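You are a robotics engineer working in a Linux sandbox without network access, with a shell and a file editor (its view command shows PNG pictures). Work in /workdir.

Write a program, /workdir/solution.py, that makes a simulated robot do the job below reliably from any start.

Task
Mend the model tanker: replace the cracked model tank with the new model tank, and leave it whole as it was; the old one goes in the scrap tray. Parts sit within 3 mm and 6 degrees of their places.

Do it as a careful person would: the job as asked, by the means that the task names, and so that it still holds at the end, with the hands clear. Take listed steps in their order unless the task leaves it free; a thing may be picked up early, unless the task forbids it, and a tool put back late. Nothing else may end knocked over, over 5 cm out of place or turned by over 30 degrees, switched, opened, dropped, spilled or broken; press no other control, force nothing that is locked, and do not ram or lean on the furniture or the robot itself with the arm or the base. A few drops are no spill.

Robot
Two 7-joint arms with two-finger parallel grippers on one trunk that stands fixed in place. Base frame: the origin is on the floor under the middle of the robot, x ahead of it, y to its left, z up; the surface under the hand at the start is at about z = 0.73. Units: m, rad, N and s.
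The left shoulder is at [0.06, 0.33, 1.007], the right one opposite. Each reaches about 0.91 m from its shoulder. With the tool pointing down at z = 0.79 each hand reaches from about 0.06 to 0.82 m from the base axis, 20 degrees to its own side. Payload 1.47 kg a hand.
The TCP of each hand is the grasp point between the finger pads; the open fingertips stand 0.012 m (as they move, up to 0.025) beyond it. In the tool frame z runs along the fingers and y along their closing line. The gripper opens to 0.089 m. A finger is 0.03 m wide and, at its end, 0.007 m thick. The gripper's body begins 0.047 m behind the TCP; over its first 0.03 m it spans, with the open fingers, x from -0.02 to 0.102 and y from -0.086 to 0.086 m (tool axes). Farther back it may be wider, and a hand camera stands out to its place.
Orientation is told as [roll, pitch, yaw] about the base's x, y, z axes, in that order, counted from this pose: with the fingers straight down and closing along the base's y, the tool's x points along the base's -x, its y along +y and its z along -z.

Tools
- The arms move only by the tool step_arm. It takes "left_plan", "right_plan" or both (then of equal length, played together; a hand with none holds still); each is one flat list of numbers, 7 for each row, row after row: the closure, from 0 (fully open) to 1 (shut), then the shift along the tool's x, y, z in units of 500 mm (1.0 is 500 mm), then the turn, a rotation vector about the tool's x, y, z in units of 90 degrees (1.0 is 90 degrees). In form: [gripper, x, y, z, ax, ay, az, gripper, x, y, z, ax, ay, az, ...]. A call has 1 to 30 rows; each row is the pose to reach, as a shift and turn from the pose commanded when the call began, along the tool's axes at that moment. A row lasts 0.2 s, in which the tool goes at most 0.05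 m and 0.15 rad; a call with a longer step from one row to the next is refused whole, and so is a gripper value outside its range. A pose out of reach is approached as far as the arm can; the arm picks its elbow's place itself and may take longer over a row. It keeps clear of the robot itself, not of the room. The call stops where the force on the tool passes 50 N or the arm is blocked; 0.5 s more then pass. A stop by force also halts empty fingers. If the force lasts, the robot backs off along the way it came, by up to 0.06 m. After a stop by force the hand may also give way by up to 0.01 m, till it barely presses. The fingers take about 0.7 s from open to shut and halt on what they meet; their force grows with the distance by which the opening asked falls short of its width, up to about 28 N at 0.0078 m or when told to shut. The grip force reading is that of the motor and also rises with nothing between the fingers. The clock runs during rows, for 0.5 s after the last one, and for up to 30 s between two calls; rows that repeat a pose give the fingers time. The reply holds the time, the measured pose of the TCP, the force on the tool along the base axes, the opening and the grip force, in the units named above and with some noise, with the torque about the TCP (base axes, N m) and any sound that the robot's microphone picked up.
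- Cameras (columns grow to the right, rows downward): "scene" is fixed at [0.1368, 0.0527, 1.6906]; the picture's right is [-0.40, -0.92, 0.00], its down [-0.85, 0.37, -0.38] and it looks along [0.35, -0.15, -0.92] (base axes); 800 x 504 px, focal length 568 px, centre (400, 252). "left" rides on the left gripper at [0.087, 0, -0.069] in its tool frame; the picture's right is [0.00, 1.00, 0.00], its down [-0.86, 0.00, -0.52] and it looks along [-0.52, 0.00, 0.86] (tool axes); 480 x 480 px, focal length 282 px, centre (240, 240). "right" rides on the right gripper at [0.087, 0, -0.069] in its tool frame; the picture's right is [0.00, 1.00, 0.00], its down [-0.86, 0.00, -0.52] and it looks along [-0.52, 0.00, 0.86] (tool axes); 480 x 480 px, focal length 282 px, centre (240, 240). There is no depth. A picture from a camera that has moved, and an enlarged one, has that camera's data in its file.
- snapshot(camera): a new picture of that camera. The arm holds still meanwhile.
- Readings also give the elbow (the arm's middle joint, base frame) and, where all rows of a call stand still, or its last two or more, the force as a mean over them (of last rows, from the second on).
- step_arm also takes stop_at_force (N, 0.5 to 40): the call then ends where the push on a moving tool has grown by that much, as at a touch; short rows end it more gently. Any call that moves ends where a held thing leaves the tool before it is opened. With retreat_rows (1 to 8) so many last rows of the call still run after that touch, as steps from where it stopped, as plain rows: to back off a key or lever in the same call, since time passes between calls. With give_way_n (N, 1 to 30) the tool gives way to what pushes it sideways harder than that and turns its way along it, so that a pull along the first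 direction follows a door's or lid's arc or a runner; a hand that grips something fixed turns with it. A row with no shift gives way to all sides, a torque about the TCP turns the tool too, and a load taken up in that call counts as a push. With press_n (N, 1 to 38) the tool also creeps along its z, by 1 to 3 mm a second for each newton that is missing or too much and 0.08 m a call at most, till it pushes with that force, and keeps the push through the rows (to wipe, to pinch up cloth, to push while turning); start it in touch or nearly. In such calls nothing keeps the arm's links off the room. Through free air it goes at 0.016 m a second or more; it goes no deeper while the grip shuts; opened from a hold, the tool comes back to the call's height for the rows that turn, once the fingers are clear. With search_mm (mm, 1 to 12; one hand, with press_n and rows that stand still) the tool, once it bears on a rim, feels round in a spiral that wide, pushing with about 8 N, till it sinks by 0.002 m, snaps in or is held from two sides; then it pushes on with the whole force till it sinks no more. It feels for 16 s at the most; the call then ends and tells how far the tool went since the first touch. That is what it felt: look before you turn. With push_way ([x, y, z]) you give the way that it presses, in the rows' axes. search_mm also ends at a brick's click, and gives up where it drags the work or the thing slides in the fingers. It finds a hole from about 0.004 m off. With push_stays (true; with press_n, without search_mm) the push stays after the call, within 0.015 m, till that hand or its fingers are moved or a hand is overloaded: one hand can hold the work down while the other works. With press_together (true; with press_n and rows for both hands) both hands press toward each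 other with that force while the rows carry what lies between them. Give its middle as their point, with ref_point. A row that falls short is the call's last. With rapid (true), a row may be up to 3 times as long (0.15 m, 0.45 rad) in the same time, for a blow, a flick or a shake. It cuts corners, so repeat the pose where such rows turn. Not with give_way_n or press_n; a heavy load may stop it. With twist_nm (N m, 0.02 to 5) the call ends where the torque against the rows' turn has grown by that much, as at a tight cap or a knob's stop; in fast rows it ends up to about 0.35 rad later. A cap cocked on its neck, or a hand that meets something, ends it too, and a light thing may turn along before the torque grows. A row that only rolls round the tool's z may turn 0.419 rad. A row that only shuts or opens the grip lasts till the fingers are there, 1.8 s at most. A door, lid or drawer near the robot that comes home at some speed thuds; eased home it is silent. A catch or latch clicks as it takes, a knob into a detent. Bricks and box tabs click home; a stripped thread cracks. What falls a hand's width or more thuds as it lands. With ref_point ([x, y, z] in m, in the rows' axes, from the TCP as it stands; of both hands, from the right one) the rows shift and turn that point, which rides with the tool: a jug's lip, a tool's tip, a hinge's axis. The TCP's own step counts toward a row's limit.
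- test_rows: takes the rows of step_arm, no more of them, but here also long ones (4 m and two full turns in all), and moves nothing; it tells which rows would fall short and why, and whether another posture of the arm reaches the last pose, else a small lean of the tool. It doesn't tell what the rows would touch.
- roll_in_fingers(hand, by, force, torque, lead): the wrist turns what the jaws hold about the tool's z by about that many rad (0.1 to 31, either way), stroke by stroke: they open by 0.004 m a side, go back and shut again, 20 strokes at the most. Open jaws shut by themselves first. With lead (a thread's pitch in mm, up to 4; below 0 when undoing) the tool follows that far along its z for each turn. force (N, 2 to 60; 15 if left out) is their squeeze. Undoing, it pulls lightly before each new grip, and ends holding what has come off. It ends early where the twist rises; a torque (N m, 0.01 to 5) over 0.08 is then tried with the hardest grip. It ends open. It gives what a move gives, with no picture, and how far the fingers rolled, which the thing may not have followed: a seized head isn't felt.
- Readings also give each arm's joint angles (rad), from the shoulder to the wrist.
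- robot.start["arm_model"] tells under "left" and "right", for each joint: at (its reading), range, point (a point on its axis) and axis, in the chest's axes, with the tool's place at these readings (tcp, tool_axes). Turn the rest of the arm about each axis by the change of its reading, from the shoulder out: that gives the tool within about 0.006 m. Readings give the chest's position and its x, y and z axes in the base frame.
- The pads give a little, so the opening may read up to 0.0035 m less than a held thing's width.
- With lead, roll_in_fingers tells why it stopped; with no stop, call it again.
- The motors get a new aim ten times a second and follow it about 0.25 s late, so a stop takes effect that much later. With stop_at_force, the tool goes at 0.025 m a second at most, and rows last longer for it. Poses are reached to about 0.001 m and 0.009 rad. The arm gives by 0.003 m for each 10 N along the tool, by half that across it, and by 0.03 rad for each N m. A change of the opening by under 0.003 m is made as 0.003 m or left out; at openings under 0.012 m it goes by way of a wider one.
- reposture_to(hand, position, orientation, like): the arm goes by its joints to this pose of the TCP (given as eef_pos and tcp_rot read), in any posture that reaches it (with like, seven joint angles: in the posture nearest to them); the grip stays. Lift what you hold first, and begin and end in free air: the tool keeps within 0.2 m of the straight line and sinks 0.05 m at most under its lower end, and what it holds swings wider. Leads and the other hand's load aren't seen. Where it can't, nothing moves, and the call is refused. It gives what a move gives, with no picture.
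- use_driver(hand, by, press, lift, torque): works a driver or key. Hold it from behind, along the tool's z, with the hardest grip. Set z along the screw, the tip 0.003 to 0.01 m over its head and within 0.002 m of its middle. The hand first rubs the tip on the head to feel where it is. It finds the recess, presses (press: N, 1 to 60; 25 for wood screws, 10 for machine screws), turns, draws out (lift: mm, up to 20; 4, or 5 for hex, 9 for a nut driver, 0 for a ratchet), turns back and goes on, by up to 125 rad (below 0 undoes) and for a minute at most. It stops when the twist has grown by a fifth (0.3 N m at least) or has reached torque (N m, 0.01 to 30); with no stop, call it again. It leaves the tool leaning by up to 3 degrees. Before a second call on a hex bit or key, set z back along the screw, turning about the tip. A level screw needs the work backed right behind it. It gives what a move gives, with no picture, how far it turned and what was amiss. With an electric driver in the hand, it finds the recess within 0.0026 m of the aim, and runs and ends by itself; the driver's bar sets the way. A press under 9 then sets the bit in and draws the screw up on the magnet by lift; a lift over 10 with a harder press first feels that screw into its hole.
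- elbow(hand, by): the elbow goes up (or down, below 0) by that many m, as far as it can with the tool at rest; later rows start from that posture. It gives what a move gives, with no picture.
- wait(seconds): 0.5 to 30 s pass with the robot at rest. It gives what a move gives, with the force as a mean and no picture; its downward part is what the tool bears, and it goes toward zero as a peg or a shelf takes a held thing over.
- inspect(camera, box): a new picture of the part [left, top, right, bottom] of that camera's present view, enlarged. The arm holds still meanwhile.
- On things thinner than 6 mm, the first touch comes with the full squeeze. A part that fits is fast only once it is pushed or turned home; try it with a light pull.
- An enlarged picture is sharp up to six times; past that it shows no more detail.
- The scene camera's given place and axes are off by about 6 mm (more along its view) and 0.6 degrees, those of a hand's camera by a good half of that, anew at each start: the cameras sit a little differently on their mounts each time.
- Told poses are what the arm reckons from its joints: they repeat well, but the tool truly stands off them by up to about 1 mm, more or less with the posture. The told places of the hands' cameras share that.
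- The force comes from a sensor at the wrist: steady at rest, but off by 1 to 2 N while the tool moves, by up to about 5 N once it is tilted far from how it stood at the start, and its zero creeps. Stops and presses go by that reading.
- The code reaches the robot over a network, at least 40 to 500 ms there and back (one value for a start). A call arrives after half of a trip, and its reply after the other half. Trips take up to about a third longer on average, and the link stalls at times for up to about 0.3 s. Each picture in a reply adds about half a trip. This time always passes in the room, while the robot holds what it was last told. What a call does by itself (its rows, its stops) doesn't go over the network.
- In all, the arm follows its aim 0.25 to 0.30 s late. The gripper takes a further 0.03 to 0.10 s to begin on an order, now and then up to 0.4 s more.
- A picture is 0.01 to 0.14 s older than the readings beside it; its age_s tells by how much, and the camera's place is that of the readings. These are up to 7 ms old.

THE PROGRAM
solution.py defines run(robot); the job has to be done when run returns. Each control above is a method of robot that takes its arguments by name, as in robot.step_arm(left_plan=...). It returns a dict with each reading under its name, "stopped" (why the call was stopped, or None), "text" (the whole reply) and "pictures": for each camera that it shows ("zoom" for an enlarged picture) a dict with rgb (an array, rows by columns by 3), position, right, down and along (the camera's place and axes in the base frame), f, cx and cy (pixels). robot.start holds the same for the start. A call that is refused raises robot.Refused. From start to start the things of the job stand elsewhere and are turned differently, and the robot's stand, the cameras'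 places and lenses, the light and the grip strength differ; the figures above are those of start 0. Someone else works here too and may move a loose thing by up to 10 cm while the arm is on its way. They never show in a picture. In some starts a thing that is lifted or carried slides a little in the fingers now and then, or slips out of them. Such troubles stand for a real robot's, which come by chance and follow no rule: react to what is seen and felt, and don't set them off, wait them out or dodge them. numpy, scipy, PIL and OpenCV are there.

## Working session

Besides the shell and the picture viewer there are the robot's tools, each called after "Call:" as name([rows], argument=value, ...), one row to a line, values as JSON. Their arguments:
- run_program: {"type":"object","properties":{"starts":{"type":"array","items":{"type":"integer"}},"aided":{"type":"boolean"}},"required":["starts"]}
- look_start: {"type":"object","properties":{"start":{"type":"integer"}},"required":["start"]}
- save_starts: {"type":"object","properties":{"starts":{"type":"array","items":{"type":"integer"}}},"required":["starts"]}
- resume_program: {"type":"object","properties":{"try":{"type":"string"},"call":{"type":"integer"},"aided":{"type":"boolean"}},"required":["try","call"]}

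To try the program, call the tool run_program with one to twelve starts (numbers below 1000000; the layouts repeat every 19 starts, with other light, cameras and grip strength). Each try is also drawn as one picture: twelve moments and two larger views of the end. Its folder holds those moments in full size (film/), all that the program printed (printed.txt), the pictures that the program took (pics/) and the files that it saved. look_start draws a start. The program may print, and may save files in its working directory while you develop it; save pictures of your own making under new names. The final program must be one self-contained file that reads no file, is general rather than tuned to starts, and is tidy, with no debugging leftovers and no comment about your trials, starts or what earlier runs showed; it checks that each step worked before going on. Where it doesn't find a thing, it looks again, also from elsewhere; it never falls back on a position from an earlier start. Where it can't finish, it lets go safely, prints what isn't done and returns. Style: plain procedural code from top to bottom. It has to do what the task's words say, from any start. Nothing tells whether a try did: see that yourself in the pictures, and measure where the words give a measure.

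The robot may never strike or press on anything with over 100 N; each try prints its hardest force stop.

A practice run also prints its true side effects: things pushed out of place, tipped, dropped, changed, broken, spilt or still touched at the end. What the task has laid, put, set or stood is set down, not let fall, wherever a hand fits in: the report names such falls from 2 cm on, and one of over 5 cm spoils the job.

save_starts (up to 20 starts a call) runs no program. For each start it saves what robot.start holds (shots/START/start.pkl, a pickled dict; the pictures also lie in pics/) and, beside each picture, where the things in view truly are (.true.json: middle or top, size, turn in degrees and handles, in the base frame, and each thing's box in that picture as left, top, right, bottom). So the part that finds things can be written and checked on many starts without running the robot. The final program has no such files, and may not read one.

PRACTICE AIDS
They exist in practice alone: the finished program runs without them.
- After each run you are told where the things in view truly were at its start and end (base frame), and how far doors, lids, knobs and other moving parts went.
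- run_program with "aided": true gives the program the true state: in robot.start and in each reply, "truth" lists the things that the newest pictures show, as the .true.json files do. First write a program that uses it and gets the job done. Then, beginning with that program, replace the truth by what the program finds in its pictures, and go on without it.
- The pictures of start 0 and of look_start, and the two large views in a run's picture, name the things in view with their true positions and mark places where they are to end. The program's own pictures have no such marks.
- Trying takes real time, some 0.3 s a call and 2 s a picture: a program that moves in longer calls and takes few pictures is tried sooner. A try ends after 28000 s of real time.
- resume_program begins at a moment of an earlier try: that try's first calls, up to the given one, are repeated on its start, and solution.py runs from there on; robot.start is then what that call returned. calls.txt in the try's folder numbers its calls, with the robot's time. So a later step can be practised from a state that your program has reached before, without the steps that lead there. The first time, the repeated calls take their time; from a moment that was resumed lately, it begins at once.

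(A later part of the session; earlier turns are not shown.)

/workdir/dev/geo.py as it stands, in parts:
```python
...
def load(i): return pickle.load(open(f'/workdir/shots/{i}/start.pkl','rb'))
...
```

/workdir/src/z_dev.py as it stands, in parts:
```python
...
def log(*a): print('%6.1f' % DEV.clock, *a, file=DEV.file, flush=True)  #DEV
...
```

Call:
run_program(starts=[20,21,22,23,24,25,26,27,28,29,30,31], aided=true)

```text
start 20: the program ran to its end; ended at 409 s after 238 calls; force stops 0; side effects: none; picture: runs/026_start20/film.png
truly, at the start (base frame, m): model tanker chassis middle [0.66, -0.056, 0.79], turned -91.0 degrees; new model tank middle [0.652, 0.235, 0.765], turned -124.0 degrees; tanker ladder middle [0.66, -0.074, 0.842], turned -91.0 degrees; model tank strap middle [0.66, -0.038, 0.814], turned -91.0 degrees; model tank strap middle [0.659, -0.11, 0.814], turned -91.0 degrees; cracked model tank middle [0.66, -0.074, 0.81], turned -91.0 degrees; scrap tin top [0.562, -0.328, 0.743], turned -91.0 degrees; scrap tray middle [0.562, -0.328, 0.751], turned -91.0 degrees; tanker project board middle [0.575, -0.068, 0.739], turned -91.0 degrees
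truly, at the end (base frame, m): model tanker chassis middle [0.66, -0.056, 0.79], turned -92.0 degrees; new model tank middle [0.659, -0.074, 0.81], turned -91.0 degrees; tanker ladder middle [0.659, -0.073, 0.842], turned -92.0 degrees; model tank strap middle [0.66, -0.038, 0.814], turned -91.0 degrees; model tank strap middle [0.658, -0.11, 0.814], turned -91.0 degrees; cracked model tank middle [0.56, -0.33, 0.769], turned -90.0 degrees; scrap tin top [0.562, -0.328, 0.743], turned -91.0 degrees; scrap tray middle [0.562, -0.328, 0.751], turned -91.0 degrees; tanker project board middle [0.575, -0.068, 0.739], turned -91.0 degrees; tanker leaflet middle [0.894, 0.02, 0.863], turned -81.0 degrees
Trouble: the fingers met something above the ladder
The tanker is mended.

start 21: the program ran to its end; ended at 400 s after 218 calls; force stops 0; side effects: none; picture: runs/026_start21/film.png
truly, at the start (base frame, m): model tanker chassis middle [0.593, 0.032, 0.79], turned -91.0 degrees; new model tank middle [0.586, 0.315, 0.765], turned 75.0 degrees; tanker ladder middle [0.593, 0.014, 0.842], turned -91.0 degrees; model tank strap middle [0.594, 0.05, 0.814], turned -91.0 degrees; model tank strap middle [0.592, -0.022, 0.814], turned -91.0 degrees; cracked model tank middle [0.593, 0.014, 0.81], turned -91.0 degrees; scrap tin top [0.505, -0.23, 0.743], turned -91.0 degrees; scrap tray middle [0.505, -0.23, 0.751], turned -91.0 degrees; tanker project board middle [0.519, 0.03, 0.739], turned -91.0 degrees
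truly, at the end (base frame, m): model tanker chassis middle [0.593, 0.032, 0.79], turned -91.0 degrees; new model tank middle [0.593, 0.014, 0.81], turned 89.0 degrees; tanker ladder middle [0.594, 0.015, 0.842], turned -91.0 degrees; model tank strap middle [0.594, 0.05, 0.814], turned -91.0 degrees; model tank strap middle [0.592, -0.022, 0.814], turned -91.0 degrees; cracked model tank middle [0.505, -0.23, 0.769], turned 88.0 degrees; scrap tray middle [0.505, -0.23, 0.751], turned -91.0 degrees; tanker project board middle [0.519, 0.03, 0.739], turned -91.0 degrees; tanker leaflet middle [0.821, 0.048, 0.863], turned -86.0 degrees
The tanker is mended.

start 22: the program ran to its end; ended at 503 s after 228 calls; force stops 0; side effects: none; picture: runs/026_start22/film.png
truly, at the start (base frame, m): model tanker chassis middle [0.458, 0.048, 0.79], turned -100.0 degrees; new model tank middle [0.6, 0.156, 0.765], turned 47.0 degrees; tanker ladder middle [0.455, 0.031, 0.842], turned -100.0 degrees; model tank strap middle [0.461, 0.066, 0.814], turned -100.0 degrees; model tank strap middle [0.449, -0.005, 0.814], turned -100.0 degrees; cracked model tank middle [0.455, 0.031, 0.81], turned -100.0 degrees; scrap tin top [0.588, -0.032, 0.743], turned 97.0 degrees; scrap tray middle [0.588, -0.032, 0.751], turned 97.0 degrees; tanker project board middle [0.51, 0.068, 0.739], turned -97.0 degrees
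truly, at the end (base frame, m): model tanker chassis middle [0.458, 0.048, 0.79], turned -100.0 degrees; new model tank middle [0.455, 0.03, 0.81], turned 80.0 degrees; tanker ladder middle [0.455, 0.031, 0.842], turned -100.0 degrees; model tank strap middle [0.461, 0.066, 0.814], turned -100.0 degrees; model tank strap middle [0.449, -0.005, 0.814], turned -100.0 degrees; cracked model tank middle [0.588, -0.031, 0.769], turned 97.0 degrees; scrap tin top [0.588, -0.032, 0.743], turned 97.0 degrees; tanker project board middle [0.51, 0.068, 0.739], turned -97.0 degrees; scrap tray middle [0.588, -0.032, 0.751], turned 97.0 degrees; tanker leaflet middle [0.842, 0.145, 0.863], turned -87.0 degrees
The tanker is mended.

start 23: the program ran to its end; ended at 393 s after 209 calls; force stops 0; side effects: none; picture: runs/026_start23/film.png
truly, at the start (base frame, m): model tanker chassis middle [0.463, -0.028, 0.79], turned -96.0 degrees; new model tank middle [0.489, 0.172, 0.765], turned -20.0 degrees; tanker ladder middle [0.461, -0.046, 0.842], turned -96.0 degrees; model tank strap middle [0.465, -0.011, 0.814], turned -96.0 degrees; model tank strap middle [0.457, -0.082, 0.814], turned -96.0 degrees; cracked model tank middle [0.461, -0.046, 0.81], turned -96.0 degrees; scrap tin top [0.485, -0.316, 0.743], turned -93.0 degrees; tanker project board middle [0.508, -0.057, 0.739], turned -93.0 degrees; scrap tray middle [0.485, -0.316, 0.751], turned -93.0 degrees
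truly, at the end (base frame, m): model tanker chassis middle [0.463, -0.03, 0.79], turned -96.0 degrees; new model tank middle [0.461, -0.048, 0.81], turned -96.0 degrees; tanker ladder middle [0.461, -0.048, 0.842], turned -96.0 degrees; model tank strap middle [0.465, -0.012, 0.814], turned -96.0 degrees; model tank strap middle [0.457, -0.084, 0.814], turned -96.0 degrees; cracked model tank middle [0.486, -0.315, 0.769], turned 87.0 degrees; scrap tin top [0.485, -0.316, 0.743], turned -93.0 degrees; scrap tray middle [0.485, -0.316, 0.751], turned -93.0 degrees; tanker project board middle [0.508, -0.057, 0.739], turned -93.0 degrees; tanker leaflet middle [0.835, -0.045, 0.863], turned -98.0 degrees
The tanker is mended.

start 24: the program ran to its end; ended at 422 s after 227 calls; force stops 0; side effects: none; picture: runs/026_start24/film.png
truly, at the start (base frame, m): model tanker chassis middle [0.477, 0.152, 0.79], turned -92.0 degrees; new model tank middle [0.58, -0.039, 0.765], turned 164.0 degrees; tanker ladder middle [0.476, 0.134, 0.842], turned -92.0 degrees; model tank strap middle [0.477, 0.17, 0.814], turned -92.0 degrees; model tank strap middle [0.475, 0.098, 0.814], turned -92.0 degrees; cracked model tank middle [0.476, 0.134, 0.81], turned -92.0 degrees; scrap tin top [0.535, -0.249, 0.743], turned -92.0 degrees; scrap tray middle [0.535, -0.249, 0.751], turned -92.0 degrees; tanker project board middle [0.555, 0.011, 0.739], turned -92.0 degrees
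truly, at the end (base frame, m): model tanker chassis middle [0.477, 0.15, 0.79], turned -92.0 degrees; new model tank middle [0.477, 0.132, 0.81], turned -92.0 degrees; tanker ladder middle [0.477, 0.132, 0.842], turned -92.0 degrees; model tank strap middle [0.478, 0.168, 0.814], turned -92.0 degrees; model tank strap middle [0.475, 0.096, 0.814], turned -92.0 degrees; cracked model tank middle [0.538, -0.246, 0.769], turned 88.0 degrees; scrap tin top [0.535, -0.249, 0.743], turned -92.0 degrees; scrap tray middle [0.535, -0.249, 0.751], turned -92.0 degrees; tanker project board middle [0.555, 0.011, 0.739], turned -92.0 degrees
The tanker is mended.

start 25: the program ran to its end; ended at 375 s after 204 calls; force stops 0; side effects: none; picture: runs/026_start25/film.png
truly, at the start (base frame, m): model tanker chassis middle [0.694, 0.0, 0.79], turned -108.0 degrees; new model tank middle [0.722, 0.217, 0.766], turned -19.0 degrees; tanker ladder middle [0.688, -0.017, 0.842], turned -108.0 degrees; model tank strap middle [0.7, 0.017, 0.814], turned -108.0 degrees; model tank strap middle [0.677, -0.051, 0.814], turned -108.0 degrees; cracked model tank middle [0.688, -0.017, 0.81], turned -108.0 degrees; scrap tin top [0.638, -0.252, 0.743], turned -89.0 degrees; scrap tray middle [0.638, -0.252, 0.751], turned -89.0 degrees; tanker project board middle [0.644, 0.008, 0.739], turned -89.0 degrees
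truly, at the end (base frame, m): model tanker chassis middle [0.694, 0.0, 0.79], turned -108.0 degrees; new model tank middle [0.688, -0.018, 0.81], turned -108.0 degrees; tanker ladder middle [0.688, -0.018, 0.842], turned -108.0 degrees; model tank strap middle [0.699, 0.017, 0.814], turned -108.0 degrees; model tank strap middle [0.677, -0.052, 0.814], turned -108.0 degrees; cracked model tank middle [0.639, -0.254, 0.769], turned -89.0 degrees; scrap tin top [0.638, -0.252, 0.743], turned -89.0 degrees; scrap tray middle [0.638, -0.252, 0.751], turned -89.0 degrees; tanker project board middle [0.644, 0.008, 0.739], turned -89.0 degrees
The tanker is mended.

start 26: the program ran to its end; ended at 410 s after 227 calls; force stops 0; side effects: none; picture: runs/026_start26/film.png
truly, at the start (base frame, m): model tanker chassis middle [0.671, -0.053, 0.79], turned -91.0 degrees; new model tank middle [0.698, 0.194, 0.765], turned -16.0 degrees; tanker ladder middle [0.67, -0.071, 0.842], turned -91.0 degrees; model tank strap middle [0.671, -0.035, 0.814], turned -91.0 degrees; model tank strap middle [0.669, -0.107, 0.814], turned -91.0 degrees; cracked model tank middle [0.67, -0.071, 0.81], turned -91.0 degrees; scrap tin top [0.641, -0.348, 0.743], turned -88.0 degrees; scrap tray middle [0.641, -0.348, 0.751], turned -88.0 degrees; tanker project board middle [0.64, -0.087, 0.739], turned -88.0 degrees
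truly, at the end (base frame, m): model tanker chassis middle [0.671, -0.052, 0.79], turned -91.0 degrees; new model tank middle [0.67, -0.07, 0.81], turned -91.0 degrees; tanker ladder middle [0.67, -0.07, 0.842], turned -91.0 degrees; model tank strap middle [0.671, -0.034, 0.814], turned -91.0 degrees; model tank strap middle [0.669, -0.106, 0.814], turned -92.0 degrees; cracked model tank middle [0.643, -0.347, 0.769], turned 93.0 degrees; scrap tin top [0.641, -0.348, 0.743], turned -88.0 degrees; scrap tray middle [0.641, -0.348, 0.751], turned -88.0 degrees; tanker project board middle [0.64, -0.087, 0.739], turned -88.0 degrees
The tanker is mended.

start 27: the program ran to its end; ended at 368 s after 201 calls; force stops 0; side effects: none; picture: runs/026_start27/film.png
truly, at the start (base frame, m): model tanker chassis middle [0.526, -0.15, 0.79], turned -102.0 degrees; new model tank middle [0.578, 0.125, 0.765], turned -148.0 degrees; tanker ladder middle [0.522, -0.168, 0.842], turned -102.0 degrees; model tank strap middle [0.53, -0.133, 0.814], turned -102.0 degrees; model tank strap middle [0.514, -0.203, 0.814], turned -102.0 degrees; cracked model tank middle [0.522, -0.168, 0.81], turned -102.0 degrees; scrap tin top [0.563, -0.402, 0.743], turned -87.0 degrees; tanker project board middle [0.559, -0.142, 0.739], turned -87.0 degrees; scrap tray middle [0.563, -0.402, 0.751], turned -87.0 degrees
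truly, at the end (base frame, m): model tanker chassis middle [0.525, -0.15, 0.79], turned -103.0 degrees; new model tank middle [0.521, -0.168, 0.81], turned 77.0 degrees; tanker ladder middle [0.522, -0.167, 0.842], turned -103.0 degrees; model tank strap middle [0.529, -0.132, 0.814], turned -103.0 degrees; model tank strap middle [0.513, -0.202, 0.814], turned -103.0 degrees; cracked model tank middle [0.563, -0.401, 0.769], turned 93.0 degrees; scrap tin top [0.563, -0.402, 0.743], turned -87.0 degrees; tanker project board middle [0.559, -0.142, 0.739], turned -87.0 degrees; scrap tray middle [0.563, -0.402, 0.751], turned -87.0 degrees; tanker leaflet middle [0.878, -0.14, 0.863], turned -82.0 degrees
The tanker is mended.

start 28: the program ran to its end; ended at 425 s after 207 calls; force stops 0; side effects: none; picture: runs/026_start28/film.png
truly, at the start (base frame, m): model tanker chassis middle [0.506, -0.042, 0.79], turned -99.0 degrees; new model tank middle [0.498, 0.213, 0.765], turned -118.0 degrees; tanker ladder middle [0.503, -0.06, 0.842], turned -99.0 degrees; model tank strap middle [0.509, -0.024, 0.814], turned -99.0 degrees; model tank strap middle [0.497, -0.095, 0.814], turned -99.0 degrees; cracked model tank middle [0.503, -0.06, 0.81], turned -99.0 degrees; scrap tin top [0.534, -0.292, 0.743], turned -86.0 degrees; scrap tray middle [0.534, -0.292, 0.751], turned -86.0 degrees; tanker project board middle [0.524, -0.032, 0.739], turned -86.0 degrees
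truly, at the end (base frame, m): model tanker chassis middle [0.505, -0.04, 0.79], turned -99.0 degrees; new model tank middle [0.503, -0.058, 0.81], turned -99.0 degrees; tanker ladder middle [0.503, -0.058, 0.842], turned -99.0 degrees; model tank strap middle [0.508, -0.022, 0.814], turned -99.0 degrees; model tank strap middle [0.497, -0.093, 0.814], turned -99.0 degrees; cracked model tank middle [0.533, -0.294, 0.769], turned -85.0 degrees; scrap tin top [0.534, -0.292, 0.743], turned -86.0 degrees; scrap tray middle [0.534, -0.292, 0.751], turned -86.0 degrees; tanker project board middle [0.524, -0.032, 0.739], turned -86.0 degrees; tanker leaflet middle [0.837, -0.043, 0.863], turned -90.0 degrees
The tanker is mended.

start 29: the program ran to its end; ended at 465 s after 244 calls; force stops 0; side effects: none; picture: runs/026_start29/film.png
truly, at the start (base frame, m): model tanker chassis middle [0.527, 0.009, 0.79], turned -89.0 degrees; new model tank middle [0.458, 0.228, 0.765], turned -53.0 degrees; tanker ladder middle [0.527, -0.009, 0.842], turned -89.0 degrees; model tank strap middle [0.527, 0.027, 0.814], turned -89.0 degrees; model tank strap middle [0.528, -0.045, 0.814], turned -89.0 degrees; cracked model tank middle [0.527, -0.009, 0.81], turned -89.0 degrees; scrap tin top [0.452, -0.233, 0.743], turned -91.0 degrees; scrap tray middle [0.452, -0.233, 0.751], turned -91.0 degrees; tanker project board middle [0.467, 0.027, 0.739], turned -91.0 degrees; tanker leaflet middle [0.787, 0.117, 0.863], turned -87.0 degrees
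truly, at the end (base frame, m): model tanker chassis middle [0.527, 0.01, 0.79], turned -89.0 degrees; new model tank middle [0.528, -0.009, 0.81], turned -89.0 degrees; tanker ladder middle [0.528, -0.008, 0.842], turned -89.0 degrees; model tank strap middle [0.527, 0.028, 0.814], turned -89.0 degrees; model tank strap middle [0.528, -0.044, 0.814], turned -89.0 degrees; cracked model tank middle [0.451, -0.232, 0.769], turned 90.0 degrees; scrap tin top [0.452, -0.233, 0.743], turned -91.0 degrees; scrap tray middle [0.452, -0.233, 0.751], turned -91.0 degrees; tanker project board middle [0.468, 0.027, 0.739], turned -91.0 degrees; tanker leaflet middle [0.787, 0.117, 0.863], turned -87.0 degrees
The tanker is mended.

start 30: the program ran to its end; ended at 454 s after 238 calls; force stops 0; side effects: none; picture: runs/026_start30/film.png
truly, at the start (base frame, m): model tanker chassis middle [0.61, 0.026, 0.79], turned -100.0 degrees; new model tank middle [0.534, 0.32, 0.765], turned -115.0 degrees; tanker ladder middle [0.607, 0.008, 0.842], turned -100.0 degrees; model tank strap middle [0.613, 0.043, 0.814], turned -100.0 degrees; model tank strap middle [0.6, -0.028, 0.814], turned -100.0 degrees; cracked model tank middle [0.607, 0.008, 0.81], turned -100.0 degrees; scrap tin top [0.563, -0.246, 0.743], turned -88.0 degrees; scrap tray middle [0.563, -0.246, 0.751], turned -88.0 degrees; tanker project board middle [0.563, 0.014, 0.739], turned -88.0 degrees
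truly, at the end (base frame, m): model tanker chassis middle [0.611, 0.026, 0.79], turned -100.0 degrees; new model tank middle [0.609, 0.008, 0.81], turned -100.0 degrees; tanker ladder middle [0.608, 0.008, 0.842], turned -100.0 degrees; model tank strap middle [0.614, 0.044, 0.814], turned -100.0 degrees; model tank strap middle [0.602, -0.027, 0.814], turned -100.0 degrees; cracked model tank middle [0.563, -0.244, 0.769], turned 92.0 degrees; scrap tin top [0.563, -0.246, 0.743], turned -88.0 degrees; scrap tray middle [0.563, -0.246, 0.751], turned -88.0 degrees; tanker project board middle [0.564, 0.014, 0.739], turned -88.0 degrees
The tanker is mended.

start 31: the program ran to its end; ended at 510 s after 257 calls; force stops 0; side effects: none; picture: runs/026_start31/film.png
truly, at the start (base frame, m): model tanker chassis middle [0.715, -0.144, 0.79], turned -86.0 degrees; new model tank middle [0.741, 0.169, 0.766], turned -15.0 degrees; tanker ladder middle [0.716, -0.161, 0.842], turned -86.0 degrees; model tank strap middle [0.713, -0.126, 0.814], turned -86.0 degrees; model tank strap middle [0.719, -0.197, 0.814], turned -86.0 degrees; cracked model tank middle [0.716, -0.161, 0.81], turned -86.0 degrees; scrap tin top [0.692, -0.384, 0.743], turned -90.0 degrees; scrap tray middle [0.692, -0.384, 0.751], turned -90.0 degrees; tanker project board middle [0.703, -0.124, 0.739], turned -90.0 degrees
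truly, at the end (base frame, m): model tanker chassis middle [0.715, -0.143, 0.79], turned -86.0 degrees; new model tank middle [0.717, -0.16, 0.81], turned 94.0 degrees; tanker ladder middle [0.717, -0.16, 0.842], turned -85.0 degrees; model tank strap middle [0.714, -0.125, 0.814], turned -86.0 degrees; model tank strap middle [0.719, -0.196, 0.814], turned -85.0 degrees; cracked model tank middle [0.691, -0.382, 0.769], turned 90.0 degrees; scrap tin top [0.692, -0.384, 0.743], turned -90.0 degrees; scrap tray middle [0.692, -0.384, 0.751], turned -90.0 degrees; tanker project board middle [0.703, -0.124, 0.739], turned -90.0 degrees
The tanker is mended.
```

```bash
cd /workdir; dev/sum.sh 026 | cut -c1-260
```

```text
== 026_start20
{chassis s0.49} 
 17.4 ladder False R.0 R.0 R.0 st-1.2 pk 
 55.0 rear strap False R.0 <pop> p4.5:-0.2 p9:-0.4 R.0 st-0.7 pk 
 86.1 front strap False R.2 p4.5:-6.2 <pop> BR p6:-0.1 p10:-0.6 p14:0.1 R.1 st-0.5 pk 
 150.3 cracked tank True R.0 R.0 st-0.9 OK 0.1 0.2 -1.3 
 180.6 new tank True L.2 L.2 d0.1 OK -0.6 -0.1 -0.4 
 221.0 front strap True R.0 R.0 d0.3 <snap> P19.8 OK -0.1 0.0 -0.1 
 278.2 rear strap True R.0 R.0 d0.2 <snap> P13.2 OK -0.2 0.1 0.2 
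 326.6 ladder True R.0 !! the fingers met something above the ladder {chassis s0.45} 
 351.6 ladder True R.0 R.0 d-0.6 OK -0.8 0.1 0.4 {chassis s0.46} END
== 026_start21

 18.4 ladder False L.0 L.0 st-0.5 pk 
 62.8 rear strap False R.0 <pop> p4.5:-0.3 p9:-0.6 R.0 st-1.4 pk 
 99.7 front strap False L.0 <pop> p4.5:-0.3 p9:-0.2 L.0 st-0.3 pk 
 135.3 cracked tank True R.0 R.0 {scrap s0.49} st0.8 {scrap s0.39} OK -0.5 0.1 -1.1 
 171.2 new tank True L.0 L.0 d0.8 OK -0.3 0.7 0.5 
 214.2 front strap True L.0 L.0 d0.4 <snap> P24.7 OK 0.1 0.2 -0.1 
 272.3 rear strap True L.0 {rear s0.46} L.0 d6.9 d2.3 <snap> P25.9 OK 0.1 0.1 1.3 
 340.5 ladder True L.0 L.0 d0.7 OK -0.5 0.4 0.3 {chassis s0.47} END
== 026_start22

 21.6 ladder False R.0 R.0 st-0.8 pk 
 70.8 rear strap False R.0 <pop> p4.5:-0.4 p9:-0.2 R.0 st-0.8 pk 
 108.4 front strap False L.0 p4.5:-6.2 <pop> BR p6:-0.3 p10:-0.4 p14:-0.3 L.0 st-0.3 pk 
 182.7 cracked tank True L.0 L.0 st0.5 OK -0.5 -0.3 0.6 
 225.7 new tank True L.0 L.0 d-0.4 OK 0.7 0.3 -1.5 
 277.1 front strap True L.0 L.0 d0.1 <snap> P21.5 OK 0.1 0.1 -0.2 
 342.2 rear strap True R.0 R.0 d4.1 d-0.6 <snap> P20.3 OK 0.3 0.6 -0.3 
 433.1 ladder True R.0 R.0 d-0.8 OK -0.5 0.6 0.2 {scrap s0.47} END
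== 026_start23
{chassis s0.49} 
 18.7 ladder False R.0 R.0 st-2.0 pk 
 56.5 rear strap False R.0 <pop> p4.5:-0.1 p9:-0.2 R.0 st-1.5 pk 
 91.5 front strap False R.1 <pop> p4.5:0.4 p9:0.0 R.1 HOLD[0.2, -0.1, -7.3, -0.0, 0.6, -0.0] st-0.8 pk 
 122.9 cracked tank True R.0 R.0 st0.2 OK 0.8 -0.6 -0.1 
 155.4 new tank True R.0 L.0 L.0 L.0 d-0.1 OK 0.4 -0.3 0.1 
 213.2 front strap True R.0 R.0 HOLD[0.6, 0.0, -4.1, -0.0, 0.1, -0.0] d1.7 <snap> P28.4 OK 0.2 -0.0 1.1 
 274.1 rear strap True R.0 R.0 d2.1 <snap> P21.0 OK 0.2 0.1 1.4 
 330.5 ladder True R.0 R.0 HOLD[0.1, 0.0, -2.3, -0.0, -0.2, 0.1] d0.9 OK -0.5 0.5 0.5 {chassis s0.47} END
== 026_start24

 18.8 ladder False L.0 L.0 st-1.0 pk 
 62.5 rear strap False R.0 <pop> p4.5:0.5 p9:0.0 R.0 st-0.8 pk 
 100.9 front strap False L.0 p4.5:-6.1 BR <pop> p6:0.0 p10:-0.5 p14:-0.7 L.0 st-0.9 pk 
 165.4 cracked tank True R.0 R.0 st-0.7 {scrap s0.45} OK 0.8 0.2 -1.2 
 205.1 new tank True R.0 R.0 d-0.3 OK 0.7 0.3 -1.2 
 242.8 front strap True L.0 L.0 d0.3 <snap> P28.0 OK 0.0 0.1 -0.1 
 300.8 rear strap True L.0 HOLD[-2.2, -0.0, -0.9, -0.0, 1.3, -0.0] L.0 d1.3 <snap> P21.1 OK 0.1 -0.1 0.7 
 364.6 ladder True L.0 L.0 d0.3 OK -0.1 0.0 1.0 END
== 026_start25

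 17.6 ladder False R.2 R.2 st-1.5 pk 
 56.4 rear strap False R.1 <pop> p4.5:-0.1 p9:0.2 R.2 st-0.7 pk 
 95.9 front strap False R.1 <pop> p4.5:-0.3 p9:0.5 R.1 st-0.1 pk 
 136.4 cracked tank True R.2 R.2 st1.0 OK -0.0 0.9 0.6 
 163.6 new tank True L.5 L.6 d-0.6 OK -0.6 -0.1 0.4 
 204.7 front strap True R.2 R.2 d0.8 <snap> P17.1 OK 0.0 0.1 -0.1 
 263.9 rear strap True R.0 R.0 d1.3 <snap> P16.1 OK -0.1 -0.1 1.0 
 319.9 ladder True R.2 R.1 d0.4 OK 0.0 0.5 0.4 END
== 026_start26
{chassis s0.47} 
 18.1 ladder False R.0 R.0 R.0 st-1.0 pk 
 60.1 rear strap False R.0 <pop> p4.5:0.0 p9:-0.2 R.0 st-0.6 pk 
 94.5 front strap False R.2 p4.5:-5.9 <pop> BR p6:-0.1 p10:-0.4 p14:-0.8 R.1 st-0.3 pk 
 159.9 cracked tank True R.0 R.0 {scrap s0.43} st-0.8 {scrap s0.44} OK -0.5 -0.3 -0.1 
 192.2 new tank True L.3 L.4 d0.5 OK 0.2 -0.2 0.1 
 233.6 front strap True R.0 R.0 d1.3 <snap> P24.6 OK 0.3 -0.1 0.6 
 296.0 rear strap True R.0 R.0 d1.6 <snap> P16.3 OK -0.2 0.2 1.0 
 355.2 ladder True R.0 R.0 d0.8 OK -0.3 0.1 0.4 {chassis s0.39} END
== 026_start27

 18.1 ladder False R.0 R.0 st-1.1 pk 
 54.0 rear strap False R.0 <pop> p4.5:1.1 p9:-0.1 R.0 st-1.3 pk 
 88.8 front strap False R.2 <pop> p4.5:-0.1 p9:-0.1 R.1 st-1.0 pk 
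 125.7 cracked tank True R.0 R.0 st-1.4 OK 0.1 0.1 -1.4 
 157.0 new tank True R.2 R.1 d0.1 OK 0.3 -0.1 0.0 
 199.7 front strap True R.0 R.0 d1.0 <snap> P15.7 OK -0.5 0.1 0.3 
 253.7 rear strap True R.0 R.0 d1.2 <snap> P29.7 OK 0.2 0.1 0.6 
 309.5 ladder True R.0 R.0 d0.1 OK -0.6 0.5 0.8 END
== 026_start28

 19.7 ladder False R.0 R.0 st-0.9 pk 
 60.1 rear strap False R.0 <pop> p4.5:0.1 p9:0.1 R.0 HOLD[0.0, 0.1, -5.7, -0.0, -0.7, -0.0] st-1.1 pk 
 102.5 front strap False L.0 <pop> p4.5:0.0 p9:-0.3 L.0 st-0.6 pk 
 142.0 cracked tank True R.0 R.0 {scrap s0.49} st0.9 OK -0.2 0.5 1.2 
 178.7 new tank True L.0 L.0 d-0.1 OK -0.2 0.8 -0.9 
 226.3 front strap True L.0 L.0 d0.4 <snap> P14.1 OK 0.0 0.2 -0.1 
 288.3 rear strap True R.0 R.0 HOLD[-0.1, 0.0, -2.3, -0.0, 0.6, 0.0] d1.1 <snap> P16.1 OK 0.1 0.2 0.6 
 360.8 ladder True R.0 R.0 HOLD[-0.3, -0.0, -3.6, 0.0, 0.5, 0.0] d0.4 OK -0.2 0.0 0.2 END
== 026_start29
{scrap s0.40} 
 19.2 ladder False L.0 L.0 st-0.6 pk 
 64.7 rear strap False R.0 <pop> p4.5:-0.7 p9:-0.6 R.0 st-0.8 pk 
 102.2 front strap False R.1 p4.5:-6.7 BR p6:-11.0 <pop> p10:-1.5 p14:-1.3 R.1 st-0.7 pk 
 165.5 cracked tank True R.0 R.0 {scrap s0.33} st-0.4 {scrap s0.45} OK 0.2 -0.7 -0.6 
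 202.5 new tank True L.0 L.0 d-0.8 OK 0.8 0.3 -2.1 
 245.8 front strap True R.0 R.0 HOLD[1.8, -0.1, 0.5, 0.0, -2.5, -0.0] d5.0 HOLD[-2.7, 0.0, 0.3, -0.0, 2.8, 0.0] d6.5 HOLD[2.4, 0.0, -0.6, -0.0, -1.9, 0.0] d0.4 <snap> P28.7 OK 0.5 0.1 -0.1 
 339.3 rear strap True R.0 R.0 {chassis s0.46} d2.2 <snap> P26.0 OK 0.1 0.2 1.3 
 401.7 ladder True R.0 R.0 d-0.1 OK -0.4 0.1 0.8 END
== 026_start30

 19.0 ladder False L.0 L.0 st-0.4 pk 
 63.6 rear strap False R.0 <pop> p4.5:-0.3 p9:-0.2 R.0 st-0.6 pk 
 101.8 front strap False L.0 <pop> p4.5:-0.3 p9:-0.3 L.0 st-0.5 pk 
 135.6 cracked tank True R.0 R.0 st0.4 OK -0.4 0.1 0.2 
 173.3 new tank True L.0 L.0 d-0.6 OK 0.6 -0.6 -1.3 
 217.5 front strap True L.0 L.0 d0.6 <snap> P16.9 OK -0.3 -0.0 -0.2 
 272.4 rear strap True L.0 L.0 d4.8 d5.0 d5.2 d4.8 d-0.4 <snap> P12.8 OK 0.3 -0.4 -0.5 
 394.5 ladder True L.0 L.0 d-0.2 OK -0.2 -0.5 0.2 {chassis s0.47} END
== 026_start31

 17.8 ladder False R.0 R.0 st-0.6 pk 
 58.5 rear strap False R.0 <pop> p4.5:0.3 p9:-0.2 R.0 st-0.5 pk 
 95.3 front strap False R.2 p4.5:-6.0 BR <pop> p6:0.0 p10:0.0 p14:0.0 R.1 st-0.3 pk 
 167.9 cracked tank True R.0 R.0 {scrap s0.48} st1.1 OK 0.0 -0.8 0.8 
 207.2 new tank True L.2 L.2 st-1.2 pk 
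 240.4 new tank True R.3 R.4 d-0.5 OK 0.2 0.3 -1.0 
 285.7 front strap True R.0 R.0 d0.9 <snap> P28.0 OK -0.1 -0.1 0.4 
 355.5 rear strap True R.0 R.0 HOLD[-1.4, 0.0, 0.6, -0.0, 2.7, -0.0] d1.1 <snap> P18.7 OK 0.3 -0.1 0.4 
 417.1 ladder True R.0 R.0 d-0.7 OK -0.6 -0.1 0.2 {cracked s0.00} END
```

```bash
cd /workdir; awk '$1>=326 && $1<=340' runs/026_start20/log.txt | cut -c1-200 | head -20; echo ----; awk '$1>=455' runs/026_start31/log.txt | cut -c1-200 | tail -42; echo ---; awk '$1>=272 && $1<=385' runs/026_start30/log.txt | grep -v " c[0-9]* left\|judge\|view" | cut -c1-200
```

```text
 326.6       c194 right [ 656.6 -111.6  899.2] off [ 0.   0.  -0.1] F [-0.2, -0.4, -0.5] open 88.8 elb -0.288 q3 0.35  
 326.6 view 35 c195
 326.6    judge chassis 0.75 0.94 at [658.3 -73.3 737.1 -91.3   0.1] moved [ 0.27 -0.24 -0.71 -0.06 -0.04  0.1 ]
 326.6 locate chassis 0.72 [658.3 -73.3 737.1 -91.3   0.1] ERR [-1.3  0.7 -1.5] yaw 0.7 tilt 0
 326.6    judge rear strap 0.64 0.81 at [ 657.6 -109.1  782.3  -91.2    0.4] moved [-0.48 -0.21  0.01 -0.    0.    0.12]
 326.6 locate rear strap 0.58 [ 657.6 -109.1  782.3  -91.2    0.4] ERR [-0.5  0.7 -2. ] yaw -0.2 tilt 0
 326.6 placed rear strap [-0.2   0.15  0.17  0.27  0.39  0.09]
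 326.6 ==== ladder True
 326.6 plan ladder 0.1 right tilt 0.00 0.00 w 28 c 0 cam -1.0 to [658.4 -73.2 835.1 -91.3   0.1] chassis stretch [449, 598]
 329.0       c196 right [512.5 -73.7 824.9] off [-0.3  0.   0.2] F [0.1, -0.2, -0.3] open 46.4 elb -0.2899 q3 0.41  
 329.0 view 36 c197
 329.0    judge ladder 0.87 0.92 at [512.6 -73.9 737.9 -91.    0. ] moved [ 0.17 -0.17  0.25  0.   -0.01 -0.01]
 329.0    judge ladder 0.78 0.79 at [512.7 -63.9 737.8 -91.    0.2] moved [ 0.04 -0.06 -0.07 -0.2  -0.1  -0.04]
 329.0    judge ladder 0.81 0.83 at [512.4 -83.8 738.  -91.    0.2] moved [-0.04 -0.05  0.07 -0.17 -0.03 -0.02]
 329.0 locate ladder 0.83 [512.6 -73.9 737.9 -91.    0. ] ERR [-1.4  1.1 -1.2] yaw 0.0 tilt 0
 330.2       c198 right [513.4 -73.5 810.2] off [0.8 0.4 0.5] F [0.0, -0.3, 0.2] open 46.4 elb -0.288 q3 0.40  
 333.0       c199 right [513.5 -74.  771. ] off [ 0.9 -0.1  6.3] F [-0.6, -0.6, 1.2] open 46.4 elb -0.2829 q3 0.37  stopped in row 10 (right hand): touch
 333.0 TROUBLE the fingers met something above the ladder
 336.2       c200 right [513.  -73.7 830.7] off [-0.6  0.3 -0.3] F [-0.2, -0.5, -0.5] open 46.4 elb -0.2901 q3 0.41  
 337.4       c201 right [513.  -73.9 937.5] off [-0.6  0.1 -0.2] F [0.3, -0.5, -0.7] open 46.4 elb -0.297 q3 0.45  
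----
 465.5 placed ladder [-0.63 -0.12  0.19  0.03  0.06  0.42]
 467.6       c240 right [ 716.9 -159.2  939.3] off [-0.2  0.2 -0. ] F [0.0, -0.2, 0.2] open 45.9 elb -0.289 q3 0.33  
 471.0       c241 right [ 500.2 -310.3 1060. ] off [ 0.2 -0.3  0. ] F [0.2, -0.3, 0.0] open 45.9 elb -0.3289 q3 0.02  
 476.5       c242 right [ 500.2 -230.  1040.1] off [0.2 0.  0.1] F [-0.7, -0.7, 0.1] open 45.9 elb -0.346 q3 -0.44  
 477.9       c243 right [ 500.1 -229.8 1040.1] off [0.1 0.2 0.1] F [-0.6, -0.9, 0.1] open 88.7 elb -0.346 q3 -0.44  
 482.1       c244 left [ 499.8  229.4 1039.9] off [-0.2 -0.6 -0.1] F [-0.7, 0.3, -0.5] open 71.7 elb 0.3439 q3 -0.38  
 483.3       c245 left [ 499.5  229.2 1040. ] off [-0.5 -0.8  0. ] F [-0.8, 0.3, -0.2] open 88.7 elb 0.3439 q3 -0.37  
 483.3 view 44 c246
 483.3 view 45 c247
 483.3 board 0.64 [ 692. -122.] 0.0
 483.3    judge chassis 0.60 0.75 at [ 717.6 -159.   739.5  -85.7    0. ] moved [-0.54  0.51  0.13  0.02  0.02 -0.02]
 483.3    judge chassis 0.58 0.75 at [ 717.1 -159.   739.5  -85.2    0. ] moved [ 1.09  1.06  0.21  0.    0.02 -0.2 ]
 483.3    judge chassis 0.28 0.58 at [ 729.2 -155.   738.8  -78.     0. ] moved [-3.64 -1.89 -0.5   0.01 -0.01 -3.  ]
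 483.3    judge chassis 0.31 0.52 at [ 701.9 -161.9  738.6  -93.9    0. ] moved [ 3.73  2.21 -0.77 -0.    0.01  1.05]
 483.3    judge chassis 0.28 0.41 at [ 687.  -156.3  739.1 -101.6    0. ] moved [-2.22  2.66 -0.24 -0.01 -0.02 -1.6 ]
 483.3 locate chassis 0.52 [ 717.6 -159.   739.5  -85.7    0. ] ERR [1.3 1.9 0.9] yaw 0.3 tilt 0
 483.3    judge scrap tray 0.90 0.61 at [ 692.  -382.5  739.8   89.8    0. ] moved [-0.81 -0.86  0.38 -0.01  0.01  0.28]
 483.3 locate scrap tray 0.71 [ 692.  -382.5  739.8   89.8    0. ] ERR [0.  1.5 0.8] yaw -0.2 tilt 0
 483.3    judge cracked tank 0.00 0.72 at [ 692.9 -382.4  744.6   89.9    0.3] moved [ 0. -0. -0.  0. -0.  0.]
 483.3    judge cracked tank 0.26 0.09 at [ 653.3 -442.4  739.1   34.8    0. ] moved [ 3.11  2.19 -0.29 -0.    0.   -0.18]
 483.3    judge cracked tank 0.15 0.07 at [ 672.1 -430.5  739.7   75.     0. ] moved [-4.33 -1.23  0.34  0.   -0.   -0.02]
 483.3    judge cracked tank 0.17 0.07 at [ 620.3 -412.6  739.4  150.3    0. ] moved [-3.06 -3.36  0.03  0.   -0.    0.31]
 483.3 locate cracked tank 0.00 [ 692.9 -382.4  744.6   89.9    0.3] ERR [ 1.7 -0.5  2.3] yaw -0.1 tilt 0
 483.3    judge ladder 0.94 0.92 at [ 717.2 -158.6  837.7  -85.3    0.1] moved [ 0.1  -0.23  0.02 -0.01 -0.    0.02]
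 483.3    judge ladder 0.87 0.80 at [ 716.3 -148.6  837.8  -85.3    0.2] moved [-0.03 -0.07  0.06 -0.23  0.   -0.03]
 483.3    judge ladder 0.86 0.86 at [ 718.  -168.5  837.7  -85.3    0.1] moved [-0.01 -0.05  0.06 -0.15 -0.04 -0.04]
 483.3 locate ladder 0.90 [ 717.2 -158.6  837.7  -85.3    0.1] ERR [0.2 1.4 0.6] yaw -0.3 tilt 0
 489.5       c248 left [ 329.9  399.7 1057.1] off [-0.1 -0.3  0.1] F [-0.8, 0.0, -0.2] open 88.7 elb 0.2959 q3 -0.01  
 495.1       c249 right [ 631.8 -334.5  957.6] off [ 0.1 -0.3  0.3] F [0.2, -0.3, 0.1] open 88.7 elb -0.313 q3 -0.15  
 498.2       c250 right [ 692.1 -382.5  919.6] off [ 0.1 -0.5  0.2] F [-0.2, -0.3, 0.0] open 88.7 elb -0.3181 q3 -0.31  
 498.2 view 46 c251
 501.8       c252 right [ 691.8 -381.9  919.4] off [-0.2  0.1  0. ] F [0.2, -0.3, 0.3] open 88.7 elb -0.3422 q3 -0.05  
 501.8 view 47 c253
 505.6       c254 right [ 691.7 -382.4  918.7] off [-0.3 -0.4 -0.7] F [0.1, -0.4, -0.2] open 88.7 elb -0.3679 q3 0.22  
 505.6 view 48 c255
 509.4       c256 right [ 691.6 -381.7  919.2] off [-0.4  0.3 -0.2] F [-0.2, -0.2, 0.0] open 88.7 elb -0.3941 q3 0.48  
 509.4 view 49 c257
 509.4    merits [0.79 0.79 0.78 0.78 0.78 0.78 0.78 0.77 0.77 0.77]
 509.4    judge cracked tank 0.81 0.89 at [ 692.  -381.2  742.9   89.7    0.3] moved [ 1.22  0.87 -1.64  0.    0.04 -0.14]
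 509.4 locate cracked tank 0.77 [ 692.  -381.2  742.9   89.7    0.3] ERR [0.9 0.8 0.6] yaw -0.3 tilt 0
 509.4 board 0.64 [ 692. -122.] 0.0
 509.4 END
---
 272.4 locate chassis 0.69 [ 607.4    8.9  739.7 -100.2    0.1] ERR [0.5 0.6 1.1] yaw -0.2 tilt 0
 272.4 locate front strap 0.57 [ 613.8   44.6  784.6 -100.4    0.2] ERR [0.7 1.5 0.3] yaw -0.4 tilt 0
 272.4 placed front strap [-0.26 -0.01 -0.17 -0.    0.16 -0.17]
 272.4 ==== rear strap True
 272.4 plan rear strap 0.0 left tilt 0.00 0.00 w 62 c 0 cam -1.0 to [ 601.   -26.6  784.7 -100.2    0.1] chassis stretch [487, 587]
 282.3 locate rear strap 0.58 [463.1 -49.  738.4 -10.3   0. ] ERR [-0.9  1.  -0.9] yaw -0.3 tilt 0
 292.9 hold rear strap [0.94] [ 0.48  0.01 -0.32  0.03  0.46 -0.03]
 292.9 plan rear strap 0.0 left tilt 0.01 0.00 w 62 c 0 cam -1.0 to [ 601.   -26.6  784.7 -100.2    0.1] chassis stretch [502, 587]
 304.1 hold rear strap [0.88] [-0.33  0.05 -0.02  0.03  0.41 -0.  ]
 304.1 locate chassis 0.67 [ 607.1    8.2  739.3 -100.3    0.2] ERR [ 0.4 -0.1  0.7] yaw -0.3 tilt 0
 310.8 hold rear strap [0.65] [ 0.5   0.   -0.26  0.   -0.3  -0.01]
 310.8 locate chassis 0.72 [ 608.     8.8  740.3 -100.1    0.1] ERR [1.2 0.5 1.7] yaw -0.1 tilt 0
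 315.2 enter (-1, -1) (0, 0) depth 4.6 at [ 0.37  0.02  0.9  -0.12 -0.21 -0.11] F [-0.3, -0.1, 0.1]
 316.8    side F [-1.1, 0.3, 1.4]
 319.0    upright F [-1.2, 0.6, 2.6]
 320.7    down 4.8 F [-0.1, -0.1, 0.2]
 323.7 hold rear strap [0.67] [ 0.12  0.05  0.12 -0.01 -0.28  0.01]
 323.7 locate chassis 0.60 [608.4   8.4 740.4 -99.8   0. ] ERR [1.5 0.2 1.8] yaw 0.2 tilt 0
 329.3 enter (-1, -1) (0, 0.6) depth 5.1 at [ 0.39 -0.59  1.34 -0.27 -0.14 -0.15] F [-1.0, -0.2, 0.1]
 330.9    side F [-3.3, -0.7, 0.3]
 333.1    upright F [-3.7, 0.7, 1.8]
 334.8    down 5.0 F [-3.2, 0.3, 0.6]
 337.9 hold rear strap [0.67] [-0.3   0.02  0.41  0.02 -0.18 -0.01]
 337.9 locate chassis 0.61 [608.8   8.7 740.4 -99.6   0.1] ERR [0.9 0.4 1.9] yaw 0.4 tilt 0
 343.5 enter (-1, -1) (0, -0.6) depth 4.9 at [ 0.16  0.1   1.18  0.02 -0.28 -0.11] F [-0.4, -0.3, 0.3]
 345.0    side F [-1.0, -0.6, 0.1]
 347.2    upright F [-0.4, -0.2, 2.6]
 348.9    down 5.2 F [-0.3, 0.0, 1.8]
 351.8 hold rear strap [0.63] [ 0.15  0.01 -0.38  0.02  0.61  0.  ]
 351.8 locate chassis 0.63 [609.1   9.  740.7 -99.5   0.1] ERR [1.1 0.7 2.1] yaw 0.5 tilt 0
 357.3 enter (-1, -1) (1, 1.1) depth 4.5 at [ 0.14 -1.11  0.82 -0.18 -0.03  0.29] F [-3.3, 0.2, 1.0]
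 358.9    side F [-3.7, -1.0, 0.2]
 361.0    upright F [-4.3, 1.8, 1.9]
 362.5    down 4.8 F [-1.8, 0.3, 0.0]
 365.7 hold rear strap [0.63] [-0.35  0.02  0.32  0.01 -0.06  0.  ]
 365.7 locate chassis 0.67 [609.1   8.7 740.2 -99.5   0.2] ERR [1.1 1.3 1.6] yaw 0.5 tilt 0
 370.4 enter (-1, -1) (-1, -1.1) depth 3.7 at [ 0.51  0.8  -0.06  0.29 -0.06  0.03] F [0.0, -0.1, 0.0]
 372.0    side F [0.0, -3.0, -0.4]
 374.1    upright F [-1.1, -2.6, 1.7]
 376.1    down -0.4 F [-0.2, -3.7, -0.1]
 384.0 touch True dz 1.6 F [-0.2, -0.1, 0.9]
```

```bash
cd /workdir; python - <<'E'
import pickle, glob, re, numpy as np
for s in range(19):
    st = pickle.load(open(f'shots/{s}/start.pkl','rb'))
    print(s, st['right_elbow'], st['left_elbow'], st['chest position'])
for f in sorted(glob.glob('runs/026*/log.txt')):
    r=[];l=[]
    for x in open(f):
        m=re.search(r'^\s*(\S+)\s+c\d+ (left|right) \[(.*?)\].* elb (\S+) q3 (\S+)',x)
        if m: (r if m.group(2)=='right' else l).append((float(m.group(4)),float(m.group(1)),m.group(3),m.group(5)))
    print(f[5:16], sorted(r)[0], sorted(r)[3][:2], sorted(l)[-1])
E
```

```text
0 [0.0929, -0.404, 1.2931] [0.0801, 0.373, 1.3011] [0.0001, 0.0, 1.007]
1 [0.0929, -0.517, 1.2361] [0.0751, 0.3381, 1.3039] [0.0, -0.0001, 1.007]
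2 [0.0479, -0.4019, 1.2962] [0.097, 0.464, 1.2699] [0.0, -0.0, 1.0069]
3 [0.0111, -0.3691, 1.298] [0.028, 0.373, 1.2998] [0.0, -0.0001, 1.0069]
4 [0.0488, -0.5009, 1.2511] [0.047, 0.3631, 1.3029] [-0.0001, -0.0001, 1.0068]
5 [0.1559, -0.302, 1.287] [0.0729, 0.522, 1.234] [0.0, 0.0001, 1.007]
6 [0.123, -0.419, 1.284] [0.0581, 0.3829, 1.3] [0.0, 0.0001, 1.0068]
7 [0.053, -0.4973, 1.2539] [0.0449, 0.3949, 1.2971] [0.0, 0.0001, 1.007]
8 [0.053, -0.19, 1.269] [0.089, 0.312, 1.3031] [0.0001, 0.0, 1.0069]
9 [0.069, -0.471, 1.2691] [0.0471, 0.358, 1.3031] [-0.0001, -0.0, 1.007]
10 [0.028, -0.414, 1.2908] [0.044, 0.3599, 1.303] [0.0001, -0.0001, 1.0069]
11 [0.0961, -0.409, 1.2921] [0.0481, 0.3549, 1.3031] [0.0002, 0.0001, 1.007]
12 [0.1301, -0.4649, 1.2632] [0.074, 0.3449, 1.304] [0.0, -0.0001, 1.007]
13 [0.0709, -0.471, 1.269] [0.049, 0.3889, 1.298] [0.0001, -0.0001, 1.0072]
14 [0.0649, -0.478, 1.2649] [0.0861, 0.372, 1.3008] [-0.0, 0.0002, 1.0072]
15 [0.0199, -0.458, 1.273] [0.052, 0.353, 1.3039] [-0.0001, 0.0002, 1.0069]
16 [0.0829, -0.445, 1.2808] [0.0401, 0.4061, 1.2941] [0.0, 0.0001, 1.0072]
17 [0.0859, -0.44, 1.282] [0.037, 0.3651, 1.302] [-0.0001, 0.0001, 1.0068]
18 [0.0851, -0.4429, 1.2811] [0.0379, 0.3489, 1.303] [-0.0001, 0.0, 1.0072]
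026_start20 (-0.3871, 178.2, ' 559.2 -328.1  783.9', '0.52') (-0.3741, 170.9) (0.3439, 351.6, ' 500.5  230.2 1040.3', '-0.37')
026_start21 (-0.3492, 398.0, ' 500.  -229.6 1040. ', '-0.50') (-0.3309, 175.9) (0.353, 184.6, '587.6 316.  781.6', '0.23')
026_start22 (-0.348, 495.5, ' 499.9 -230.4 1040. ', '-0.46') (-0.33, 489.9) (0.3591, 181.0, '488.3 261.8 788.9', '0.67')
026_start23 (-0.3469, 386.8, ' 499.8 -230.7 1040. ', '-0.42') (-0.3311, 172.0) (0.3442, 390.9, ' 500.5  230.  1039.1', '-0.37')
026_start24 (-0.3458, 419.9, ' 500.  -230.1 1040.6', '-0.42') (-0.329, 27.5) (0.3771, 163.9, '535.8 336.  787.8', '0.48')
026_start25 (-0.3479, 368.8, ' 500.1 -229.4 1040. ', '-0.45') (-0.3329, 169.7) (0.3439, 375.1, ' 500.4  230.3 1039.8', '-0.37')
026_start26 (-0.347, 402.9, ' 499.9 -229.6 1040. ', '-0.45') (-0.329, 196.6) (0.343, 409.3, ' 500.6  230.4 1039.5', '-0.36')
026_start27 (-0.347, 362.2, ' 500.3 -230.1 1040.9', '-0.44') (-0.3321, 319.4) (0.3431, 367.6, ' 501.3  230.7 1039.7', '-0.36')
026_start28 (-0.347, 418.0, ' 500.2 -229.7 1040.3', '-0.45') (-0.3299, 109.6) (0.3469, 132.0, '608.4 118.3 848.8', '0.77')
026_start29 (-0.347, 457.3, ' 499.8 -229.4 1040.5', '-0.44') (-0.3299, 28.7) (0.3551, 217.9, '457.9 229.2 779.5', '0.78')
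026_start30 (-0.3471, 451.8, ' 500.  -230.3 1040.3', '-0.43') (-0.3301, 28.2) (0.3531, 185.8, '534.5 320.5 779.4', '0.27')
026_start31 (-0.3941, 509.4, ' 691.6 -381.7  919.2', '0.48') (-0.387, 275.1) (0.3439, 483.3, ' 499.5  229.2 1040. ', '-0.37')
```

```bash
cd /workdir; cat dev/show.py; python dev/show.py 026_start20 36 39 40; awk '$1>=351 && $1<=366' runs/026_start20/log.txt | cut -c1-200 | grep -v judge | tail -14; awk '$1>=44 && $1<=55' runs/026_start20/log.txt | cut -c1-200 | grep -v judge
```

```text
exec(open('/workdir/dev/lib.py').read())
run = sys.argv[1]; ims = []
for n in sys.argv[2:]:
    v, j = pickle.load(open(f'/workdir/runs/{run}/view{int(n):03d}.pkl', 'rb'))
    eye = inv(camera_of(v)) if v.arm.mount is not None else None
    items = [(s, eye @ p) for s, p in bodies(j) + v.own[1:]] if eye is not None else []
    im = overlay(v, items, [(s, eye @ p) for s, p in v.own[:1]]) if items else v.rgb.copy()
    cv2.putText(im, n, (5, 470), 0, .7, (255, 0, 255), 2); ims.append(im)
sheet(ims, min(4, len(ims)))
 351.6 locate chassis 0.45 [659.7 -71.4 737.2 -91.3   0. ] ERR [ 0.1  2.6 -1.4] yaw 0.7 tilt 0
 351.6 locate scrap tray 0.52 [ 561.9 -327.8  737.8  -90.4    0.1] ERR [-0.1  0.2 -1.2] yaw 0.6 tilt 0
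 351.6 locate cracked tank 0.85 [ 559.7 -328.8  740.7  -89.8    0.3] ERR [-0.2  1.2 -1.6] yaw 0.2 tilt 0
 351.6 locate ladder 0.61 [551.6   4.3 738.3 -90.8   0. ] ERR [-0.4  1.3 -0.8] yaw 1.2 tilt 0
 351.6 board 0.69 [576. -66.] -1.0
 351.6 ==== ladder True
 351.6 plan ladder 0.1 right tilt 0.00 0.00 w 28 c 0 cam -1.0 to [659.6 -71.4 835.2 -91.3   0. ] chassis stretch [523, 599]
 358.2       c209 left [ 329.9  399.8 1056.5] off [-0.1 -0.2 -0.5] F [0.4, -0.3, 0.9] open 88.8 elb 0.2952 q3 -0.01  
 360.6       c210 right [551.8   3.5 824.8] off [ 0.2 -0.8 -0.2] F [0.0, -0.6, 0.0] open 46.4 elb -0.193 q3 -0.24  
 360.6 view 39 c211
 360.6 locate ladder 0.83 [550.4   4.  737.9 -91.3   0. ] ERR [-1.6  1.  -1.2] yaw 0.7 tilt 0
 361.8       c212 right [550.1   4.3 809.7] off [-0.3  0.3 -0. ] F [0.3, -0.1, 0.0] open 46.4 elb -0.1901 q3 -0.23  
 364.4       c213 right [549.6   4.  763.8] off [-0.8 -0.  -0.9] F [-0.1, -0.6, -0.1] open 46.4 elb -0.18 q3 -0.20  
 365.5       c214 right [549.6   4.  764.1] off [-0.8 -0.  -0.6] F [-0.1, -0.6, 0.1] open 28.0 elb -0.18 q3 -0.20  
  50.7       c26 right [512.5 -73.9 770.7] off [ 0.4 -0.4 -0.2] F [0.0, -0.2, -0.3] open 28.0 elb -0.224 q3 -0.18  
  52.9       c27 right [512.5 -73.3 764.7] off [ 0.4  0.2 10.8] F [0.0, -0.4, 0.0] open 28.0 elb -0.222 q3 -0.18  stopped in row 8 (right hand): touch
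  52.9 stand True dz -1.2
  53.8       c28 right [512.5 -73.4 764.7] off [ 0.  -0.1  0. ] F [0.1, -0.4, -0.1] open 46.1 elb -0.222 q3 -0.18  
  55.0       c29 right [512.  -73.4 824.4] off [-0.6 -0.1 -0.3] F [0.1, -0.7, 0.0] open 46.1 elb -0.241 q3 -0.19  
  55.0 view 8 c30
  55.0 locate ladder 0.84 [512.8 -73.7 737.9 -91.    0. ] ERR [-1.2  1.3 -1.2] yaw 0.0 tilt 0
  55.0 parked ladder None
  55.0 ==== rear strap False
  55.0 plan rear strap 8.9 right tilt 0.00 0.00 w 62 c 0 cam 1.0 to [512.   70.  738.2 -91.1   0. ] None stretch [577, 535]
```

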